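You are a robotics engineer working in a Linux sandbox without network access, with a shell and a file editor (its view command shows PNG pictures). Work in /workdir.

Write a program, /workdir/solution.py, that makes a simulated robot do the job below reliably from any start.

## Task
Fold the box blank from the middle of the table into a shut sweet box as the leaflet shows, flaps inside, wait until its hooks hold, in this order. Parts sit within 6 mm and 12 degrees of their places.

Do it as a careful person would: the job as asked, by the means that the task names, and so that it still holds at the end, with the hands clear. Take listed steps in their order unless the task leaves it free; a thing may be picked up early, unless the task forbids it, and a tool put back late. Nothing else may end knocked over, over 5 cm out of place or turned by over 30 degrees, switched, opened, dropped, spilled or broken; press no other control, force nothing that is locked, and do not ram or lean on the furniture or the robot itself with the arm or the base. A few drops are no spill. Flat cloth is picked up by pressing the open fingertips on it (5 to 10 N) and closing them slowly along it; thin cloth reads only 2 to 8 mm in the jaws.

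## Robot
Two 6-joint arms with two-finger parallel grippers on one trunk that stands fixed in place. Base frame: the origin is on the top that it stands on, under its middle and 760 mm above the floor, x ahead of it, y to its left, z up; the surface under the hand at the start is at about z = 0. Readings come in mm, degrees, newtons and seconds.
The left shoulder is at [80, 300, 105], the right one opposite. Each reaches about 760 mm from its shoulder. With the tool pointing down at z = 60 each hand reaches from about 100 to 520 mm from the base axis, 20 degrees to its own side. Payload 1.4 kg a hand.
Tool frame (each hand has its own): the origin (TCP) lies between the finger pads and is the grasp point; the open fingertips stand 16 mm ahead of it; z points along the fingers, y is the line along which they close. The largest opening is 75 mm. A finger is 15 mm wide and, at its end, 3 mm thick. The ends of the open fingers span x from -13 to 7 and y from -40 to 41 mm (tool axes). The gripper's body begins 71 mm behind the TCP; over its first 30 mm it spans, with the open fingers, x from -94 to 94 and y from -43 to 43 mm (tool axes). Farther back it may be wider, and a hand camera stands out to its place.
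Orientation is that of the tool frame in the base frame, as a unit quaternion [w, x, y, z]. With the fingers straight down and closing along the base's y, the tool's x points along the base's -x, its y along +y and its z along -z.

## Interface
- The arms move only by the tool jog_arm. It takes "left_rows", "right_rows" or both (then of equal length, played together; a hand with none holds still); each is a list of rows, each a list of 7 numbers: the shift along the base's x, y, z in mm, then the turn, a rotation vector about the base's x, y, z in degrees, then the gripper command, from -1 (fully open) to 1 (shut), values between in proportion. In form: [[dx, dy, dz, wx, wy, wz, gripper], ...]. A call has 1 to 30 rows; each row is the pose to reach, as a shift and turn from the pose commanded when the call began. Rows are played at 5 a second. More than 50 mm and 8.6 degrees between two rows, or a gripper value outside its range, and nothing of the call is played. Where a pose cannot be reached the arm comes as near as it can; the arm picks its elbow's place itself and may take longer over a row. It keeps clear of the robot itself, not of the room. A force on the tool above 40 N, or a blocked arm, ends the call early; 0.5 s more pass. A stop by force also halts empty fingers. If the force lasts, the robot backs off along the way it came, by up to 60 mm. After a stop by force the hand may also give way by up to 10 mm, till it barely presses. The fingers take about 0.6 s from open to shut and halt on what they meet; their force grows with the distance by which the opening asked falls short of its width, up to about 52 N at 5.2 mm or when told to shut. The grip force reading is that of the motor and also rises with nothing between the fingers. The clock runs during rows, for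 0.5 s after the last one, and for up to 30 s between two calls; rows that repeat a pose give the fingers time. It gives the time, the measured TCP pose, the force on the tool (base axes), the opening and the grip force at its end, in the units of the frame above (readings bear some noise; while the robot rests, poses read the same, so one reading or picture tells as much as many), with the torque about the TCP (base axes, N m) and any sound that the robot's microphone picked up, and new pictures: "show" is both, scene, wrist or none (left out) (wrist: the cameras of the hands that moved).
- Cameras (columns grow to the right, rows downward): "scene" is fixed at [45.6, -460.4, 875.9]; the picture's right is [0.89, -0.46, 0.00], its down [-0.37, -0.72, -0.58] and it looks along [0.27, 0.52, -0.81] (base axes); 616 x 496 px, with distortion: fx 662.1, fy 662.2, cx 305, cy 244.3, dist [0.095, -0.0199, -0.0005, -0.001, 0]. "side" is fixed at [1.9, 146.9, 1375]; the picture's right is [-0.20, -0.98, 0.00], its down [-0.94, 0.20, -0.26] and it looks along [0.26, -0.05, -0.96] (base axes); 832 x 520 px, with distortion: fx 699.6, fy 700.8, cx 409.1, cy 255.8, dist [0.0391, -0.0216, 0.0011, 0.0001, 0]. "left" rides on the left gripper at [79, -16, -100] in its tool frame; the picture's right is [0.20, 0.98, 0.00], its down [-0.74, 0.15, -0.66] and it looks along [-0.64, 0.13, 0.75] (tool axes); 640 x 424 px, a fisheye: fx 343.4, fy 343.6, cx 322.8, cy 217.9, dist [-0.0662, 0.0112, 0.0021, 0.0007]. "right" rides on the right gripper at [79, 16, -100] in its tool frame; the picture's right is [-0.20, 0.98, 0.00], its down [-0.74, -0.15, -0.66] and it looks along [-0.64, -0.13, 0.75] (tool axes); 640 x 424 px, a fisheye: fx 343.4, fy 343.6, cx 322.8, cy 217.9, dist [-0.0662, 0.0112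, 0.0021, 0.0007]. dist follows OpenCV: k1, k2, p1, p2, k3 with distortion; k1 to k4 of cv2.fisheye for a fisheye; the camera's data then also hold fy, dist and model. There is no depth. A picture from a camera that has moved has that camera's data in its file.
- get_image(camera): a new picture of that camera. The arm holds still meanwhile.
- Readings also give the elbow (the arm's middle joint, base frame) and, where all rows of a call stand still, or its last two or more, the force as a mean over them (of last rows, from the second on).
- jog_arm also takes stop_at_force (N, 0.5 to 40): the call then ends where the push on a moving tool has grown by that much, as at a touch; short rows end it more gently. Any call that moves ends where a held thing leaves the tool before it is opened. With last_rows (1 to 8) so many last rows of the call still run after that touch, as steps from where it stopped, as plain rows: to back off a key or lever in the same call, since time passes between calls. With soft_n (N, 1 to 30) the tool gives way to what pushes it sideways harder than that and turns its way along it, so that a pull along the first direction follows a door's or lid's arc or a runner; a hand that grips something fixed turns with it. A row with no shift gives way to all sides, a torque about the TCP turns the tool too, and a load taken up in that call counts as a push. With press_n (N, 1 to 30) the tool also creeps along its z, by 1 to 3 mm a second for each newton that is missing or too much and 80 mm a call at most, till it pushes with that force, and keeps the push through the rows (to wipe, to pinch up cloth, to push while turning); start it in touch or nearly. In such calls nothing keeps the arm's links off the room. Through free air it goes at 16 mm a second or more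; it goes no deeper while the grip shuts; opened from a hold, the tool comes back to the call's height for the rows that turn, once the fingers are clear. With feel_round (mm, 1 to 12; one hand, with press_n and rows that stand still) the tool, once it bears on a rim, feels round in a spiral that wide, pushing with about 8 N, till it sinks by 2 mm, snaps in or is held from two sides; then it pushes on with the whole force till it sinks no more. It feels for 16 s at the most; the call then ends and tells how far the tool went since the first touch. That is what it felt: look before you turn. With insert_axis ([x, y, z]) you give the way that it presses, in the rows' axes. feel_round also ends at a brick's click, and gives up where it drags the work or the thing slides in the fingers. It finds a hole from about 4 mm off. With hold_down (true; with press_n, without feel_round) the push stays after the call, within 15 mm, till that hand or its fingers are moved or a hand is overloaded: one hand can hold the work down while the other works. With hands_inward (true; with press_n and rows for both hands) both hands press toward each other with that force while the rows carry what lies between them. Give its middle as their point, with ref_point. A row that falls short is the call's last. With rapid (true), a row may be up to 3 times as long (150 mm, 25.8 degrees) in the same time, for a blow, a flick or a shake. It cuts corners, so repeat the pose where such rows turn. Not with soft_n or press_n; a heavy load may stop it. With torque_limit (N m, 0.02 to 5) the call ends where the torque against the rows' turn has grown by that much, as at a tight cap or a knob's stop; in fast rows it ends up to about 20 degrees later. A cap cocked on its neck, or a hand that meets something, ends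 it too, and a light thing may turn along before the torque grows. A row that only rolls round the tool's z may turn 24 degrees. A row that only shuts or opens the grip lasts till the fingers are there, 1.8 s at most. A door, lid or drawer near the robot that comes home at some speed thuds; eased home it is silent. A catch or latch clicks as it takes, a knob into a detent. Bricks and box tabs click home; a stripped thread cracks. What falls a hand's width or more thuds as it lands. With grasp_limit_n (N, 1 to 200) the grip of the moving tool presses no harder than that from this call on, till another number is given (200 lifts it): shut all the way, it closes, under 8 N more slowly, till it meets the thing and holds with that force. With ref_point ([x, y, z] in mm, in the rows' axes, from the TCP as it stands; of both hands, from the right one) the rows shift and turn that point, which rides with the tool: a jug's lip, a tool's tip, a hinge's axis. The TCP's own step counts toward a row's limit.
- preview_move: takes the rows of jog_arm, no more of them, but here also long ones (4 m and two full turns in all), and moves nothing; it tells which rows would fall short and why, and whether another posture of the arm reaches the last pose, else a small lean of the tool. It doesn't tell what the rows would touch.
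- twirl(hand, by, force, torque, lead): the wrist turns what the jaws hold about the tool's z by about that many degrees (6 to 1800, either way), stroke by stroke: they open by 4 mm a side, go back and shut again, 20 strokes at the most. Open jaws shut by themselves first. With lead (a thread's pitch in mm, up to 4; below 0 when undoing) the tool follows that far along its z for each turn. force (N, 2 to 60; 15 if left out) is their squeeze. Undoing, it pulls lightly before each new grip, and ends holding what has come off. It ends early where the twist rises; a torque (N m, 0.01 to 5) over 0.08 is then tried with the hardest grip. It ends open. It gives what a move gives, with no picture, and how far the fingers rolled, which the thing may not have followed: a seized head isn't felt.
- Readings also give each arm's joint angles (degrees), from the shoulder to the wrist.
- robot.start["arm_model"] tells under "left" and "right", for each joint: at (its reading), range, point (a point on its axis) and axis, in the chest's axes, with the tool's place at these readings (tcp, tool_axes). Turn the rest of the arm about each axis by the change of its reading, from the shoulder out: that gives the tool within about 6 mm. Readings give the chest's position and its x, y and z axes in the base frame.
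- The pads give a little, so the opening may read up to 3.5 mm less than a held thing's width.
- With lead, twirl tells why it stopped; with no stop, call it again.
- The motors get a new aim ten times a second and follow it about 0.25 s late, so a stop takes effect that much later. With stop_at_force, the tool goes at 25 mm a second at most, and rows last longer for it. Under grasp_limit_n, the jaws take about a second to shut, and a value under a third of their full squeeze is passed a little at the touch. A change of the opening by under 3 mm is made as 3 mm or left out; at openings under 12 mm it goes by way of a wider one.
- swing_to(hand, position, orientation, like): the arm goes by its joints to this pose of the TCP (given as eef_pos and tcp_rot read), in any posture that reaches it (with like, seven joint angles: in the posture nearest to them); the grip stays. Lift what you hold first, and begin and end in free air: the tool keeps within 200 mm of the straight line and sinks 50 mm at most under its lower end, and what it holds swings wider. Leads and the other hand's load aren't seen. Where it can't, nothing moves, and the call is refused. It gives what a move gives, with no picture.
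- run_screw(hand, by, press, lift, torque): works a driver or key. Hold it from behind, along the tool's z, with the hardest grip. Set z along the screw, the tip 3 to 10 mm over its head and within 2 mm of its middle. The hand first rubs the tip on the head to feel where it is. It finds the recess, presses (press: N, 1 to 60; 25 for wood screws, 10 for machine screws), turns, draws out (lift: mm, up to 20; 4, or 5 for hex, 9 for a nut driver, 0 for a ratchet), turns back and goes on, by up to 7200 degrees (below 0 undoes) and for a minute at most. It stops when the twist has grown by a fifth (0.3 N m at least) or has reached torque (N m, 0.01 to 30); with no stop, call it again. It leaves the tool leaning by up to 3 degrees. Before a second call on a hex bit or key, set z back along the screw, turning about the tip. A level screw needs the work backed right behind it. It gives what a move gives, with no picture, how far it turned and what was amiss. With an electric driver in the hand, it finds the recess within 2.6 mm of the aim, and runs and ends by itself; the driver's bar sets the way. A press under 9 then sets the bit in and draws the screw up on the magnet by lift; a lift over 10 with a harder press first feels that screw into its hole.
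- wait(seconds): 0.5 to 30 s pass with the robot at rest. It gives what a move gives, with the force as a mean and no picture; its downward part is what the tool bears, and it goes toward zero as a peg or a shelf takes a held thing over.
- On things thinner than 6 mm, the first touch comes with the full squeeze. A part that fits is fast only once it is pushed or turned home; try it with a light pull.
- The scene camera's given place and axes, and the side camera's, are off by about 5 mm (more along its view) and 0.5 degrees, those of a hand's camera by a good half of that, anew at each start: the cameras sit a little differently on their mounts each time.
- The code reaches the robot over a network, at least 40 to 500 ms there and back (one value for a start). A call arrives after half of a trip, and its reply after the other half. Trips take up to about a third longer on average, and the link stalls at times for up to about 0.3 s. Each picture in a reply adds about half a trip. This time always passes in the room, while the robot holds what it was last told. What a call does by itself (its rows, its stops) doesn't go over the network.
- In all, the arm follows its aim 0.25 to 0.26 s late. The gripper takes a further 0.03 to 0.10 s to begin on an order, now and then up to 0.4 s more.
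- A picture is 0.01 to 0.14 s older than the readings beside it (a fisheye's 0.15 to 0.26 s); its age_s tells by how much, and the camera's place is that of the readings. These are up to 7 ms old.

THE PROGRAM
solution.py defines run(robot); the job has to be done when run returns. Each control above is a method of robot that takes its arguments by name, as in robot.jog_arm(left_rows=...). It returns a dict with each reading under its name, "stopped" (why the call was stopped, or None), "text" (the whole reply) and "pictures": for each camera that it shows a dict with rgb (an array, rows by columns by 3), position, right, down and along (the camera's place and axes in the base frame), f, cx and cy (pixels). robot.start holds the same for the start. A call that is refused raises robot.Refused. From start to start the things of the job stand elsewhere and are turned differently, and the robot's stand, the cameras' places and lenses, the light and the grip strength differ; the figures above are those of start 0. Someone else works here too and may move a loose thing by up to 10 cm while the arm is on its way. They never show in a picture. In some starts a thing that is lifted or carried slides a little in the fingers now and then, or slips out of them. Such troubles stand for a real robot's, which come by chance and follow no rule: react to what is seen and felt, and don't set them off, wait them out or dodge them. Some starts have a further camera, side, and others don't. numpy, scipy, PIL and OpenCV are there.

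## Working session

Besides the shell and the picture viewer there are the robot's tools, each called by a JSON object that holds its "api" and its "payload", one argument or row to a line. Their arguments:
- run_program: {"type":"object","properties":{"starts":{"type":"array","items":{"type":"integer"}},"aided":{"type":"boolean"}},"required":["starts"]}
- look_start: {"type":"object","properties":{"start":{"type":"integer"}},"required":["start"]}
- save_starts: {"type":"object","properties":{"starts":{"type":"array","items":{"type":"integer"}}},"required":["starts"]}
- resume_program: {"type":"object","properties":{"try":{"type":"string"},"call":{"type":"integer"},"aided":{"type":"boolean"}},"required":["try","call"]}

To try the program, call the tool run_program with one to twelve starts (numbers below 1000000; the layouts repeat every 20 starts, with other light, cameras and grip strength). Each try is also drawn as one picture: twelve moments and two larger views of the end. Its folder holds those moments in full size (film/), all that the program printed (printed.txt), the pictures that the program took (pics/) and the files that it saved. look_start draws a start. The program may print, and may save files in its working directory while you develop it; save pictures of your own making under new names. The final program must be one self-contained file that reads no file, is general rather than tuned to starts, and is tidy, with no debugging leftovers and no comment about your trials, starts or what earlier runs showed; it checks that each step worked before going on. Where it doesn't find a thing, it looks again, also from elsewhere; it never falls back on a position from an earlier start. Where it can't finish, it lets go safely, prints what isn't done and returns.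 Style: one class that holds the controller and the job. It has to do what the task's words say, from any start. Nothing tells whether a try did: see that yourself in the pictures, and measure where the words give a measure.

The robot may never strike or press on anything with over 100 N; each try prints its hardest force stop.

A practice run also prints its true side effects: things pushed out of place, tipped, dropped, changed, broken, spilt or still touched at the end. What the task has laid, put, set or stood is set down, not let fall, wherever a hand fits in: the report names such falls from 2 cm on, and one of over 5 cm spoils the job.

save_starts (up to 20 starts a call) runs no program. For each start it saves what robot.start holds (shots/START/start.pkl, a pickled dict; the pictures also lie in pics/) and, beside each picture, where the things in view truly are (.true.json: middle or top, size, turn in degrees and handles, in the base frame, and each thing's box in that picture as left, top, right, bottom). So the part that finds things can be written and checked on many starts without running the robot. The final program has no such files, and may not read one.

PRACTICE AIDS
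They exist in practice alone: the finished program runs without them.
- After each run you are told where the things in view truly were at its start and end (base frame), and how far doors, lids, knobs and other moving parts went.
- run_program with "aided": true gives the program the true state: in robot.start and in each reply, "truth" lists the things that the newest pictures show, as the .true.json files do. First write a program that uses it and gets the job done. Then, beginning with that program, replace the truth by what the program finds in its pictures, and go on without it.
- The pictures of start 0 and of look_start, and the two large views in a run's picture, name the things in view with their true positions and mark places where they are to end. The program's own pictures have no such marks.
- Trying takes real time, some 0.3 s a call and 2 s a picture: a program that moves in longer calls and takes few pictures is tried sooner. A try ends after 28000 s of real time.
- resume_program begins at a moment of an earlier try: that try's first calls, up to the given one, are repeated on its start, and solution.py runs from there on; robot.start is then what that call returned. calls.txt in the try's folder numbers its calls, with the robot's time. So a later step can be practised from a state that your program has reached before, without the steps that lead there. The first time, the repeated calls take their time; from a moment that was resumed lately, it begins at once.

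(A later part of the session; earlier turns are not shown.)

```bash
cd /workdir; cat dev/full.py; cat dev/harness.py; cat runs/052_start47286/printed.txt; cat runs/052_start61930/printed.txt; head -5 runs/052_start47286/calls.txt | cut -c1-300
```

```text
import sys; sys.path.insert(0,'/workdir/dev')
from harness import *
class Dev(Harness,BoxFolder):
    def script(s): s.run()
def run(robot): start(Dev,robot)
import os,sys,time,copy
from viz import *
from scipy.spatial import ConvexHull
def cyl(a,b,r,n=10):
    a,b=np.array(a,float),np.array(b,float); d=unit(b-a); e=unit(np.cross(d,[.3,.5,.8])); f=np.cross(d,e)
    ring=[r*(e*cos(t)+f*sin(t)) for t in np.arange(n)*360/n]; return np.vstack([a+ring,b+ring])
def parts(j,hand,q,w):
    T,P,A=j.true_chain(hand,q); out=[('f' if i<6 else 'rack',carry(T,h)) for i,h in enumerate(hand_hulls(w))]
    y=-18 if hand=='left' else 18
    out.append(('motor',carry(T,cyl([-44,0,-116],[-44,0,-200],32))))
    out.append(('cam',carry(T,np.array([89,y,-127])+19*BALL)))
    out.append(('stalk',carry(T,cyl([-12,0,-135],[89,y,-127],8,6))))
    out.append(('w5',cyl(P[4]+A[4]*15,P[4]-A[4]*70,34)))
    out.append(('w4',np.vstack([cyl(P[3]-A[3]*38,P[3]+A[3]*38,34),cyl(P[4]+A[4]*15,P[4]-A[4]*40,30)])))
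    out.append(('fore',cyl(P[2],P[3],38))); out.append(('upper',cyl(P[1],P[2],36)))
    return out
def surf(H):
    f=np.linspace(0,1,6)[:,None,None]; s=ConvexHull(H).simplices; e=np.vstack([s[:,:2],s[:,1:],s[:,::2]])
    return (f*H[e[:,0]]+(1-f)*H[e[:,1]]).reshape(-1,3)
def sdist(H,X):
    eq=ConvexHull(H).equations; return (X@eq[:,:3].T+eq[:,3]).max(1).min()
def panel_pts():
    out=[]
    for i,P in enumerate(OUTLINE):
        g=np.mgrid[P[:,0].min():P[:,0].max():5,P[:,1].min():P[:,1].max():5].reshape(2,-1).T
        g=g[[cv2.pointPolygonTest(P.astype(np.float32),tuple(map(float,x)),False)>=0 for x in g]]
        out.append(np.vstack([np.c_[g,np.zeros(len(g))],EDGE_PLACE[EDGE_PANEL==i]]))
    return out
PP=panel_pts()
POLE=cyl([0,0,0],[0,0,900],27); FOOT=cyl([0,0,0],[0,0,100],52)
PILE=np.array([[x,y,z] for x,y in ((420,218),(295,265),(215,345),(200,520),(540,520),(540,340)) for z in (-10,45)],float)
def clear(j,cfg,box=True,lim=12):
    """cfg {hand:(q,w)} -> {pair: distance} under lim"""
    out={}; H={h:parts(j,h,*cfg[h]) for h in HANDS}
    def put(k,d):
        if d<lim: out[k]=min(out.get(k,1e9),d)
    near=lambda a,b:np.maximum(a.min(0)-b.max(0),b.min(0)-a.max(0)).max()<lim
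    F=panel_frames(j.box,j.x[ANGLES]); X=[carry(f,p) for f,p in zip(F,PP)]
    for h in HANDS:
        for n,a in H[h]:
            if n!='upper': put(f'{h[0]}.{n}/table',a[:,2].min())
            low=a[a[:,2]<260]
            if len(low): put(f'{h[0]}.{n}/FAR',520-low[:,0].max())
            if near(a,PILE): put(f'{h[0]}.{n}/PILE',sdist(PILE,surf(a)))
            for o in (POLE,FOOT):
                if near(a,o): put(f'{h[0]}.{n}/pole',sdist(o,surf(a)))
            if n in('f','rack','cam','motor'):
                for nm,o in (('base',cyl([60,300*(1 if h=='left' else -1),0],[60,300*(1 if h=='left' else -1),140],48)),H[h][-1]):
                    if near(a,o): put(f'{h[0]}.{n}/{nm}',sdist(o,surf(a)))
            if box:
                for name,x in zip(PANELS,X):
                    if near(a,x): put(f'{h[0]}.{n}/{name}',sdist(a,x))
    for n,a in H['left']:
        for m,b in H['right']:
            if near(a,b): put(f'l.{n}/r.{m}',min(sdist(a,surf(b)),sdist(b,surf(a))))
    return out
def sketch(j,cfg=None,eye=(-1,-.5,.7),size=480,sc=1.1,text='',at=None):
    cfg=cfg or {h:(j.aim[h],j.width[h]) for h in HANDS}
    d=-unit(eye); r=unit(np.cross(d,[0,0,1])); dn=np.cross(d,r); R=np.array([r,dn,d]); c=carry(j.box,[0,0,80] if at is None else at)
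    tris=[]
    for F,P,n in zip(panel_frames(j.box,j.x[ANGLES]),OUTLINE,PANELS):
        X=carry(F,np.c_[P,np.zeros(len(P))]); tris.append((X,(120,170,210) if n[:-1] not in('fhook','bhook','corner') else (90,140,230),True))
    for h in HANDS:
        for n,a in parts(j,h,*cfg[h]):
            hull=ConvexHull(a)
            for s,e in zip(hull.simplices,hull.equations):
                if e[:3]@d<0: tris.append((a[s],(200,120,90) if h=='left' else (110,180,110),False))
    im=np.full((size,size,3),245,np.uint8); Z=np.full((size,size),1e9); yy,xx=np.mgrid[:size,:size]
    for X,col,edge in tris:
        Y=(X-c)@R.T*sc; p=Y[:,:2]+size/2; n=np.linalg.svd(Y-Y.mean(0))[2][2]
        if abs(n[2])<.02: continue
        m=np.zeros((size,size),np.uint8); cv2.fillPoly(m,[p.round().astype(np.int32)],1)
        if edge: cv2.polylines(m,[p.round().astype(np.int32)],True,2)
        z=Y[0,2]-((xx-p[0,0])*n[0]+(yy-p[0,1])*n[1])/n[2]; k=(m>0)&(z<Z); Z[k]=z[k]
        im[k]=np.array(col)*(.55+.45*abs(n@unit([.3,.5,.8]))); im[k&(m==2)]=30
    cv2.putText(im,text,(4,16),0,.5,(0,0,200),1); return im
def truth_state(r):
    T=[t for t in r.get('truth',[]) if -290<t['centre'][1]<270 and t['centre'][0]<515]
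    b=[t for t in T if t['name']=='box blank']; out={TRUE[t['name']]:t['now'] for t in T if t['name'] in TRUE}
    return (b[0] if b else None),out
class DryRobot:
    Refused=RuntimeError
    def __init__(s): s.start=Fake(0).start
def who():
    f=sys._getframe(2); out=[]
    while f and len(out)<2:
        n=f.f_code.co_name
        if n not in('move','play','look','measure','script','run','start','<module>'): out.append(f'{n}:{f.f_lineno}')
        f=f.f_back
    return '/'.join(out[::-1])
class Harness:
    dry=False; n=0; frames=None; loud=False; boxcheck=True
    def say(s,*a):
        t=' '.join(str(x) for x in a)
        if s.dry or s.loud and t.startswith('=='): print(t)
        if not s.dry: open('full.txt','a').write(t+'\n')
    def save(s):
        if not s.dry:
            os.makedirs('st',exist_ok=True)
            pickle.dump({k:v for k,v in s.__dict__.items() if k not in('robot','views','now','loud')}|{'now':{k:v for k,v in s.now.items() if k!='pictures'},'views':[]},open(f'st/{s.n}.pkl','wb'))
    def resume(s,run,n):
        s.__dict__.update(pickle.load(open(f'/workdir/runs/{run}/st/{n}.pkl','rb'))); s.views=[]
        s.x,s.P=s.x[:STATE].copy(),s.P[:STATE,:STATE].copy()
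    def call(s,tool,**a):
        if s.dry: return
        s.save()
        r=super().call(tool,**a); s.n+=1
        if 'truth' in r:
            b,t=truth_state(r); s.tr=getattr(s,'tr',{})|t; s.fresh=t
            if b: s.tb=b
        if tool=='get_image': return r
        for l in r['text'].split('\n'):
            if l and not (l.startswith(('t:','left_','right_','chest')) or 'joints allow' in l): s.say('    >',l[:250])
        return r
    def changes(s):
        b=getattr(s,'tb',None); old=s.__dict__.setdefault('told',{}); new={k:v for k,v in getattr(s,'fresh',{}).items() if abs(v-old.get(k,999))>=2}; old.update(new)
        return ('%d %d %d y%d t%d '%(*b['centre'],round((b['yaw']+270)%360-180),b['tilt']) if b else '')+' '.join(f'{k}={v:.0f}' for k,v in new.items())
    def play(s,steps,hold=0):
        if s.dry:
            N=max(map(len,steps.values())); worst={}
            for i in sorted({*range(0,N,2),N-1}):
                cfg={h:steps[h][min(i,len(steps[h])-1)] if h in steps else (s.aim[h],s.width[h]) for h in HANDS}
                for k,d in clear(s,cfg,box=s.boxcheck).items(): worst[k]=min(worst.get(k,99),d)
            for h in steps: s.aim[h],s.width[h]=steps[h][-1]
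            mg=min(np.minimum(q-s.model[h]['range'][:,0],s.model[h]['range'][:,1]-q).min() for h in steps for q,_ in steps[h])
            s.time=getattr(s,'time',0)+(N+hold)*.2+.8
            print(f'{len(s.frames)} {who()} {"".join(h[0] for h in steps)} rows {N} margin {mg:.0f}',' '.join(f'{k}={d:.0f}' for k,d in sorted(worst.items(),key=lambda x:x[1])[:7]))
            s.snap(who()); return
        try: super().play(steps,hold)
        finally:
            s.say(f"== #{s.n} t={s.now['t']:.0f} {who()}",s.changes()); t='     '
            for h in steps:
                E=inv(s.box)@s.pose(h); A=inv(s.box)@s.aimed(h)
                t+=f" | {h[0]} at {E[:3,3]} err {E[:3,3]-A[:3,3]} {rotvec(E[:3,:3]@A[:3,:3].T)} F {np.array(s.now[h+'_force'])@s.box[:3,:3]} w {s.now[h+'_width']}"
            s.say(t)
    def look(s,*c,**k):
        if s.dry: s.time=getattr(s,'time',0)+1.5; return
        super().look(*c,**k)
    def absorb(s,views,start=None):
        t=time.time(); q=super().absorb(views,start)
        if sys._getframe(1).f_code.co_name=='recognise': return q
        os.makedirs('ov',exist_ok=True)
        for i,v in enumerate(views): cv2.imwrite(f"ov/{s.n:03d}_{i}{v['name']}.jpg",overlay(v,1,f'{q:.2f}'))
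        sd=np.sqrt(np.diag(s.P))[ANGLES]; fresh=getattr(s,'fresh',{})
        s.say(f'#{s.n} look {tuple(v["name"] for v in views)} share {q:.2f} pose',s.x[POSE],'true',getattr(s,'tb',{}).get('centre'),' '.join(f"{n}={s.angle(n):.0f}"+(f"({s.tr[n]:.0f})" if n in fresh else '')+('?' if sd[i]>3 else '') for i,n in enumerate(PANELS) if i),f'{time.time()-t:.1f}s')
        off=' '.join(f'{n}={s.angle(n):.0f}({s.tr[n]:.0f})' for n in fresh if abs(s.angle(n)-s.tr[n])>5 and n!='fhookR')
        s.say(f'== #{s.n}   seen {q:.2f} {who()}',off)
        return q
    def views_around(s):
        if not s.dry: return super().views_around()
        for heading in (40,85):
            for h in HANDS: s.overlook(h,heading)
    def measure(s,*a):
        if not s.dry: super().measure(*a)
    def withdraw(s):
        e=sys.exc_info()[1]; s.say(f'== #{s.n} HALT step {s.done}: {e}')
        if s.dry or s.once: raise SystemExit
        super().withdraw()
    once=False
    def snap(s,text=''):
        if s.dry: s.frames.append((text,copy.deepcopy({k:getattr(s,k) for k in('x','aim','width')})))
    def shot(s,*cams):
        if s.dry: return
        os.makedirs('ov',exist_ok=True)
        for c in cams: cv2.imwrite(f'ov/{s.n+1:03d}_{c}.jpg',s.call('get_image',camera=c)['pictures'][c]['rgb'][...,::-1])
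    def pose(s,h): return s.aimed(h) if s.dry else super().pose(h)
    def find(s,results):
        if not s.dry:
            super().find(results); return s.say(f'== #{s.n} FOUND done={s.done}',s.x[2:5])
        if s.prior is None: s.x[2:5]=eval(os.environ.get('AT','-90,270,-15')); s.x[ANGLES]=A0; s.prior=1
        s.views_around()

def start(cls,robot):
    if 'arm_model' not in robot.start:
        j=cls(DryRobot()); j.robot=robot
    else: j=cls(robot)
    try: j.script()
    except Halt as e: j.say('== HALT',e); print('HALT',e)
    except SystemExit: pass
    j.say('== END',' '.join(f'{k}={v:.0f}' for k,v in getattr(j,'tr',{}).items()))
    j.save()
Could not fold the right corner tab: the right hand cannot reach [ 297. -116.  221.].
Could not fold the side flaps: the box is not seen where it should be.
Could not fold the side flaps: the box is not seen where it should be.
Could not fold the side flaps: the box is not seen where it should be.
Could not fold the side flaps: the box is not seen where it should be.
Could not fold the side flaps: the crease "lid" is seen at 20 degrees only.
Could not lower the lid: the crease "lid" is seen at 38 degrees only.
Could not fold the side flaps: the crease "sideR" is seen at 63 degrees only.
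Could not fold the side flaps: an arm fell short of its way.
Could not fold the side flaps: the left hand finds no way to [254. 186. 106.].
Not done: fold the side flaps, lower the lid, tuck the lid in, shut the lid.
Could not tuck the lid in: the crease "lid" is seen at 71 degrees only.
Could not fold the side flaps: the right hand cannot reach [ 285. -160.   55.].
Could not fold the side flaps: the right hand cannot reach [ 286. -159.   55.].
Could not fold the side flaps: the right hand cannot reach [ 287. -158.   55.].
The box is folded and shut.
1 1.1 s wait
2 1.2 s get_image
3 4.6 s jog_arm
4 7.6 s jog_arm
5 8.7 s wait
```

```bash
cd /workdir; cat dev/replay.py | head -80; cat tmp/cmp.py; cp dev/full.py solution.py
```

```text
"""offline replay of the looks of a run"""
import re,os
from harness import *
def pictures(run):
    d=f'/workdir/runs/{run}'; pics=[f for f in sorted(glob.glob(d+'/pics/*.png')) if not os.path.basename(f).startswith('000')]
    calls=[int(l.split()[0]) for l in open(d+'/calls.txt') if l.strip().endswith('get_image')]
    assert len(calls)==len(pics),(run,len(calls),len(pics))
    return dict(zip(calls,pics))
def looks(run):
    """yields (n, cams, picture files, state before, state after, log line)"""
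    d=f'/workdir/runs/{run}'; pics=pictures(run)
    for l in open(d+'/full.txt'):
        m=re.match(r'#(\d+) look \((.*?)\) share',l)
        if not m: continue
        n=int(m.group(1)); cams=re.findall(r'\w+',m.group(2))[-2:]; fs=[pics[n-len(cams)+1+i] for i in range(len(cams))]
        assert all(c in f for c,f in zip(cams,fs)),(cams,fs)
        yield n,cams,fs,f'{d}/st/{n-1}.pkl',f'{d}/st/{n}.pkl',l
def revive(cls,f):
    j=cls.__new__(cls); j.__dict__.update(pickle.load(open(f,'rb'))); j.views=[]; return j
def view_at(j,run,n):
    """the view of get_image call n, made with the state of j"""
    f=pictures(run)[n]; now=j.now; j.now=revive(BoxFolder,f'/workdir/runs/{run}/st/{n}.pkl').now
    v=j.make_view(f[:-4].split('_')[-1],load(f)); j.now=now; return v
"""compact per-run digest: only notable lines"""
import sys,re,glob
pat=sys.argv[1]; key=sys.argv[2] if len(sys.argv)>2 else None
for d in sorted(glob.glob(f'/workdir/runs/{pat}')):
    L=[l.rstrip() for l in open(d+'/full.txt')]
    print('---',d.split('/')[-1])
    if key:
        for l in L:
            if l.startswith('==') and re.search(key,l): print(re.sub(r'_run_code:88/|:\d+/travel:\d+','',l[3:150]))
    else:
        seen=[(float(l.split()[3]),l.split()[1]) for l in L if l.startswith('==') and ' seen ' in l and 'HALT' not in l]
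        print(' min seen',sorted(seen)[:3])
        for l in L:
            if 'HALT' in l or 'END' in l or l.startswith('    >') : print(' ',l[:200])
```

{"api": "run_program", "payload": {
  "starts": [47286,61930],
  "aided": true
}}

```text
start 47286: the program ran to its end; ended at 477 s after 234 calls; force stops 0; side effects: none; picture: runs/053_start47286/film.png
truly, at the start (base frame, mm): box blank middle [290.0, -10.0, 1.0], turned -81.0 degrees; far front hook tab middle [426.0, 342.0, 26.0], turned to 20.0 degrees (shut 90.0, open 0.0); far lid corner tab middle [359.0, 224.0, 14.0], turned to 16.0 degrees (shut 90.0, open 0.0); far front hook tab middle [355.0, 400.0, 12.0], turned to -0.0 degrees (shut 90.0, open 0.0); far end wall middle [478.0, 396.0, 25.0], turned to 22.0 degrees (shut 90.0, open 0.0); front wall middle [342.0, 408.0, 20.0], turned to 13.0 degrees (shut 90.0, open 0.0); mobile phone middle [311.0, -378.0, 5.0], turned -93.0 degrees; near lid corner tab middle [343.0, 399.0, 3.0], turned to 0.0 degrees (shut 90.0, open 0.0); near lid corner tab middle [334.0, 395.0, 2.0], turned to 0.0 degrees (shut 90.0, open 0.0); near lid corner tab middle [337.0, 410.0, 4.0], turned to 0.0 degrees (shut 90.0, open 0.0); far lid side flap middle [367.0, 161.0, 11.0], turned to 33.9 degrees (shut 90.0, open 0.0); near lid corner tab middle [300.0, 392.0, 1.0], turned to 0.0 degrees (shut 90.0, open 0.0); tuck flap middle [256.0, 210.0, 9.0], turned to 34.0 degrees (shut 90.0, open 0.0); box blank middle [392.0, 468.0, 16.0], turned -130.0 degrees; near lid side flap middle [603.0, -261.0, 139.0], turned to 88.7 degrees (shut 90.0, open 0.0); front wall middle [322.0, 462.0, 14.0], turned to -0.0 degrees (shut 90.0, open 0.0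)
truly, at the end (base frame, mm): box blank middle [258.0, -12.0, 1.0], turned 179.0 degrees; far front hook tab middle [426.0, 342.0, 26.0], turned to 20.0 degrees (shut 90.0, open 0.0); front wall middle [342.0, 408.0, 20.0], turned to 13.0 degrees (shut 90.0, open 0.0); far front hook tab middle [355.0, 400.0, 12.0], turned to -0.0 degrees (shut 90.0, open 0.0); near lid corner tab middle [343.0, 399.0, 3.0], turned to 0.0 degrees (shut 90.0, open 0.0); near lid corner tab middle [334.0, 395.0, 2.0], turned to 0.0 degrees (shut 90.0, open 0.0); mobile phone middle [311.0, -378.0, 5.0], turned -93.0 degrees; near lid corner tab middle [337.0, 410.0, 4.0], turned to 0.0 degrees (shut 90.0, open 0.0); far end wall middle [478.0, 396.0, 25.0], turned to 22.0 degrees (shut 90.0, open 0.0); near lid corner tab middle [300.0, 392.0, 1.0], turned to 0.0 degrees (shut 90.0, open 0.0); box blank middle [392.0, 468.0, 16.0], turned -130.0 degrees; front wall middle [322.0, 462.0, 14.0], turned to -0.0 degrees (shut 90.0, open 0.0); near front hook tab middle [264.0, 478.0, 30.0], turned to 36.0 degrees (shut 90.0, open 0.0); front wall middle [283.0, 481.0, 12.0], turned to -0.1 degrees (shut 90.0, open 0.0); near lid side flap middle [603.0, -261.0, 139.0], turned to 88.7 degrees (shut 90.0, open 0.0); far back hook tab middle [523.0, 458.0, 23.0], turned to 22.0 degrees (shut 90.0, open 0.0)
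truly, parts that move: far front hook tab turns from 90 (shut) to 0 (open) degrees: 20 at the start, 20 to 20 on the way, 20 at the end; far lid corner tab turns from 90 (shut) to 0 (open) degrees: 16 at the start, 15.2 to 116.6 on the way, 89 at the end; far front hook tab turns from 90 (shut) to 0 (open) degrees: -0 at the start, -0 to -0 on the way, -0 at the end; far end wall turns from 90 (shut) to 0 (open) degrees: 22 at the start, 22 to 90.2 on the way, 22 at the end; front wall turns from 90 (shut) to 0 (open) degrees: 13 at the start, 13 to 13 on the way, 13 at the end; near lid corner tab turns from 90 (shut) to 0 (open) degrees: 0 at the start, 0 to 0 on the way, 0 at the end; near lid corner tab turns from 90 (shut) to 0 (open) degrees: 0 at the start, 0 to 0 on the way, 0 at the end; near lid corner tab turns from 90 (shut) to 0 (open) degrees: 0 at the start, 0 to 0 on the way, 0 at the end
The box is folded and shut.

start 61930: the program ran to its end; ended at 457 s after 234 calls; force stops 0; side effects: none; picture: runs/053_start61930/film.png
truly, at the start (base frame, mm): box blank middle [290.0, -10.0, 1.0], turned -81.0 degrees; far front hook tab middle [426.0, 342.0, 26.0], turned to 20.0 degrees (shut 90.0, open 0.0); far lid corner tab middle [359.0, 224.0, 14.0], turned to 16.0 degrees (shut 90.0, open 0.0); far front hook tab middle [355.0, 400.0, 12.0], turned to -0.0 degrees (shut 90.0, open 0.0); far end wall middle [478.0, 396.0, 25.0], turned to 22.0 degrees (shut 90.0, open 0.0); front wall middle [342.0, 408.0, 20.0], turned to 13.0 degrees (shut 90.0, open 0.0); near lid corner tab middle [343.0, 399.0, 3.0], turned to 0.0 degrees (shut 90.0, open 0.0); near lid corner tab middle [334.0, 395.0, 2.0], turned to 0.0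 degrees (shut 90.0, open 0.0); mobile phone middle [311.0, -378.0, 5.0], turned -93.0 degrees; near lid corner tab middle [337.0, 410.0, 4.0], turned to 0.0 degrees (shut 90.0, open 0.0); far lid side flap middle [367.0, 161.0, 11.0], turned to 33.9 degrees (shut 90.0, open 0.0); near lid corner tab middle [300.0, 392.0, 1.0], turned to 0.0 degrees (shut 90.0, open 0.0); box blank middle [392.0, 468.0, 16.0], turned -130.0 degrees; tuck flap middle [256.0, 210.0, 9.0], turned to 34.0 degrees (shut 90.0, open 0.0); front wall middle [322.0, 462.0, 14.0], turned to -0.0 degrees (shut 90.0, open 0.0); far back hook tab middle [523.0, 458.0, 23.0], turned to 22.0 degrees (shut 90.0, open 0.0)
truly, at the end (base frame, mm): box blank middle [277.0, -13.0, 1.0], turned -178.0 degrees; far front hook tab middle [426.0, 342.0, 26.0], turned to 20.0 degrees (shut 90.0, open 0.0); far end wall middle [478.0, 396.0, 25.0], turned to 22.0 degrees (shut 90.0, open 0.0); far front hook tab middle [355.0, 400.0, 12.0], turned to -0.0 degrees (shut 90.0, open 0.0); front wall middle [342.0, 408.0, 20.0], turned to 13.0 degrees (shut 90.0, open 0.0); mobile phone middle [311.0, -378.0, 5.0], turned -93.0 degrees; near lid corner tab middle [343.0, 399.0, 3.0], turned to 0.0 degrees (shut 90.0, open 0.0); near lid corner tab middle [334.0, 395.0, 2.0], turned to 0.0 degrees (shut 90.0, open 0.0); phone side key middle [326.0, -417.0, 5.0], slid to -0.0 (shut 0.0, open 1.0); near lid corner tab middle [337.0, 410.0, 4.0], turned to 0.0 degrees (shut 90.0, open 0.0); near lid corner tab middle [300.0, 392.0, 1.0], turned to 0.0 degrees (shut 90.0, open 0.0); box blank middle [392.0, 468.0, 16.0], turned -130.0 degrees; front wall middle [322.0, 462.0, 14.0], turned to -0.0 degrees (shut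 90.0, open 0.0); far back hook tab middle [523.0, 458.0, 23.0], turned to 22.0 degrees (shut 90.0, open 0.0); near lid side flap middle [603.0, -261.0, 139.0], turned to 88.7 degrees (shut 90.0, open 0.0); near front hook tab middle [264.0, 478.0, 30.0], turned to 36.0 degrees (shut 90.0, open 0.0)
truly, parts that move: far front hook tab turns from 90 (shut) to 0 (open) degrees: 20 at the start, 20 to 20 on the way, 20 at the end; far lid corner tab turns from 90 (shut) to 0 (open) degrees: 16 at the start, 14.5 to 115.7 on the way, 89 at the end; far front hook tab turns from 90 (shut) to 0 (open) degrees: -0 at the start, -0 to -0 on the way, -0 at the end; far end wall turns from 90 (shut) to 0 (open) degrees: 22 at the start, 22 to 89.9 on the way, 22 at the end; front wall turns from 90 (shut) to 0 (open) degrees: 13 at the start, 13 to 13 on the way, 13 at the end; near lid corner tab turns from 90 (shut) to 0 (open) degrees: 0 at the start, 0 to 0 on the way, 0 at the end; near lid corner tab turns from 90 (shut) to 0 (open) degrees: 0 at the start, 0 to 0 on the way, 0 at the end; near lid corner tab turns from 90 (shut) to 0 (open) degrees: 0 at the start, 0 to 0 on the way, 0 at the end
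The box is folded and shut.
```

```bash
cd /workdir; cp dev/sol.py solution.py; ls runs/052_start47286; ls runs/052_start47286/pics | grep png | tr '\n' ' '; cat runs/052_start47286/pics/182_right.json; cat > tmp/sheet.py <<'E'
import sys,glob,cv2,numpy as np
d=sys.argv[1]; ims=[]
for n in sys.argv[2:]:
    f=glob.glob(f'runs/{d}/pics/{int(n):03d}_*.png')[0]
    im=cv2.imread(f); im=cv2.resize(im,(512,340)) ; cv2.putText(im,f.split('/')[-1][:-4],(4,24),0,.8,(0,255,255),2); ims.append(im)
while len(ims)%3: ims.append(ims[0]*0)
cv2.imwrite('tmp/m.png',np.vstack([np.hstack(ims[i:i+3]) for i in range(0,len(ims),3)]))
E
```

```text
calls.txt
film
film.png
pics
printed.txt
solution.py
000_left.png 000_right.png 000_scene.png 000_side.png 002_scene.png 007_left.png 008_right.png 013_left.png 014_right.png 019_right.png 029_right.png 035_right.png 045_right.png 050_left.png 051_right.png 056_left.png 057_right.png 062_left.png 063_right.png 074_right.png 084_right.png 100_left.png 106_left.png 109_left.png 110_right.png 115_left.png 116_right.png 122_left.png 129_left.png 134_left.png 140_left.png 141_right.png 147_right.png 155_right.png 160_right.png 164_right.png 171_right.png 176_right.png 182_right.png 195_scene.png 199_left.png 200_right.png 204_left.png 205_right.png 210_left.png 219_left.png 223_left.png 224_right.png 228_left.png 229_right.png 234_right.png 241_right.png 245_left.png 253_left.png 257_right.png 265_left.png 266_right.png 270_left.png 271_right.png 278_left.png 279_right.png 290_scene.png 294_left.png 295_right.png 299_left.png 300_right.png 305_left.png 314_scene.png 318_left.png 319_right.png 323_left.png 324_right.png 329_left.png 338_scene.png 342_left.png 343_right.png 347_left.png 348_right.png 353_left.png 361_left.png 370_scene.png 374_left.png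 375_right.png 379_left.png 380_right.png 385_left.png 386_right.png 392_left.png 393_right.png 404_scene.png 408_left.png 409_right.png 413_left.png 414_right.png 418_left.png 419_right.png 426_left.png 427_right.png 434_left.png 435_right.png 445_scene.png 449_left.png 450_right.png 454_left.png 455_right.png 459_left.png 460_right.png 467_left.png 468_right.png 478_scene.png 482_left.png 483_right.png 487_left.png 488_right.png 492_left.png 493_right.png 509_scene.png 513_left.png 514_right.png 518_left.png 519_right.png {"position": [206.5, -231.8, 293.3], "right": [-0.825, 0.4631, -0.324], "down": [-0.0147, 0.5554, 0.8315], "along": [0.5649, 0.6907, -0.4515], "f": 343.4, "cx": 322.8, "cy": 217.9, "fy": 343.6, "dist": [-0.0662, 0.0112, 0.0021, 0.0007], "model": "fisheye", "age_s": 0.182}
```

```bash
cd /workdir; python tmp/sheet.py 052_start47286 171 176 182 195 234 241 253 257 265 266 270 271
```

```text
(no output)
```

View /workdir/tmp/m.png

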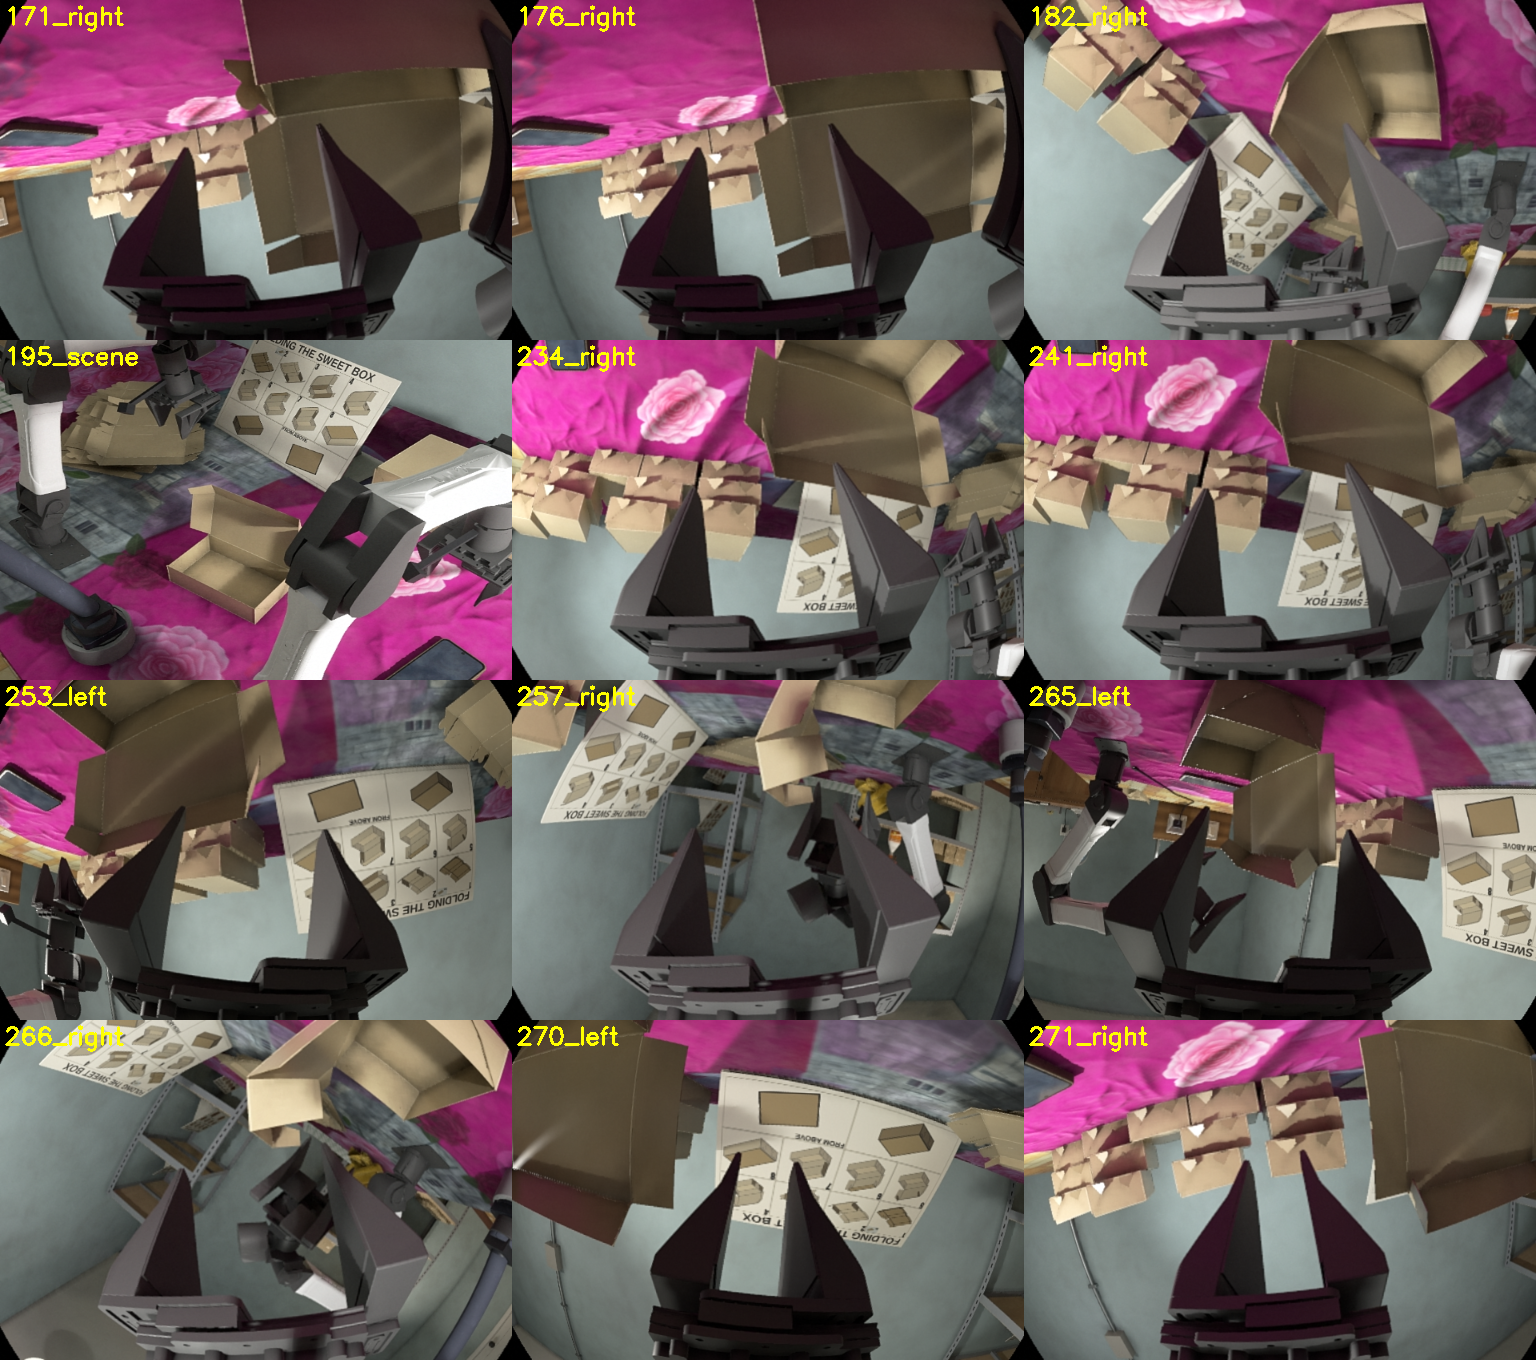

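```bash
cd /workdir; python tmp/sheet.py 052_start47286 278 279 290 294 295 299 300 305 314 318 319 329; sed -n 150,170p runs/052_start47286/calls.txt | tr '\n' ';'; echo; sed -n 228,275p runs/052_start47286/calls.txt | tr '\n' ';'
```

```text
150 303.3 s jog_arm;151 306.5 s jog_arm;152 307.6 s wait;153 307.7 s get_image;154 310.3 s jog_arm;155 312.0 s jog_arm;156 315.4 s jog_arm;157 318.1 s jog_arm;158 319.5 s jog_arm;159 321.2 s jog_arm;160 322.1 s jog_arm;161 323.8 s wait;162 326.8 s jog_arm;163 328.4 s wait;164 329.5 s wait;165 329.6 s get_image;166 334.4 s jog_arm;167 335.7 s jog_arm;168 336.8 s wait;169 336.9 s get_image;170 337.1 s get_image;
228 449.3 s jog_arm;229 450.4 s wait;230 450.5 s get_image;231 450.7 s get_image;232 455.4 s jog_arm;233 461.5 s jog_arm;234 462.6 s wait;235 462.7 s get_image;236 462.9 s get_image;237 466.3 s jog_arm;238 470.8 s jog_arm;239 475.1 s jog_arm;240 477.3 s jog_arm;241 478.4 s wait;242 478.5 s get_image;243 478.7 s get_image;244 481.3 s jog_arm;245 483.0 s jog_arm;246 484.4 s jog_arm;247 486.0 s jog_arm;248 492.2 s jog_arm;249 493.9 s wait;250 499.6 s jog_arm;251 501.2 s wait;252 502.3 s wait;253 502.5 s get_image;254 506.4 s jog_arm;255 509.6 s jog_arm;256 510.7 s wait;257 510.8 s get_image;258 511.0 s get_image;259 513.5 s jog_arm;260 515.5 s jog_arm;261 516.6 s wait;262 516.7 s get_image;263 516.9 s get_image;264 528.7 s jog_arm;265 533.0 s jog_arm;266 534.2 s wait;267 534.4 s get_image;268 542.3 s jog_arm;269 544.5 s jog_arm;270 545.9 s jog_arm;271 549.3 s jog_arm;272 550.9 s wait;273 552.1 s jog_arm;274 553.8 s wait;275 554.9 s wait;
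```

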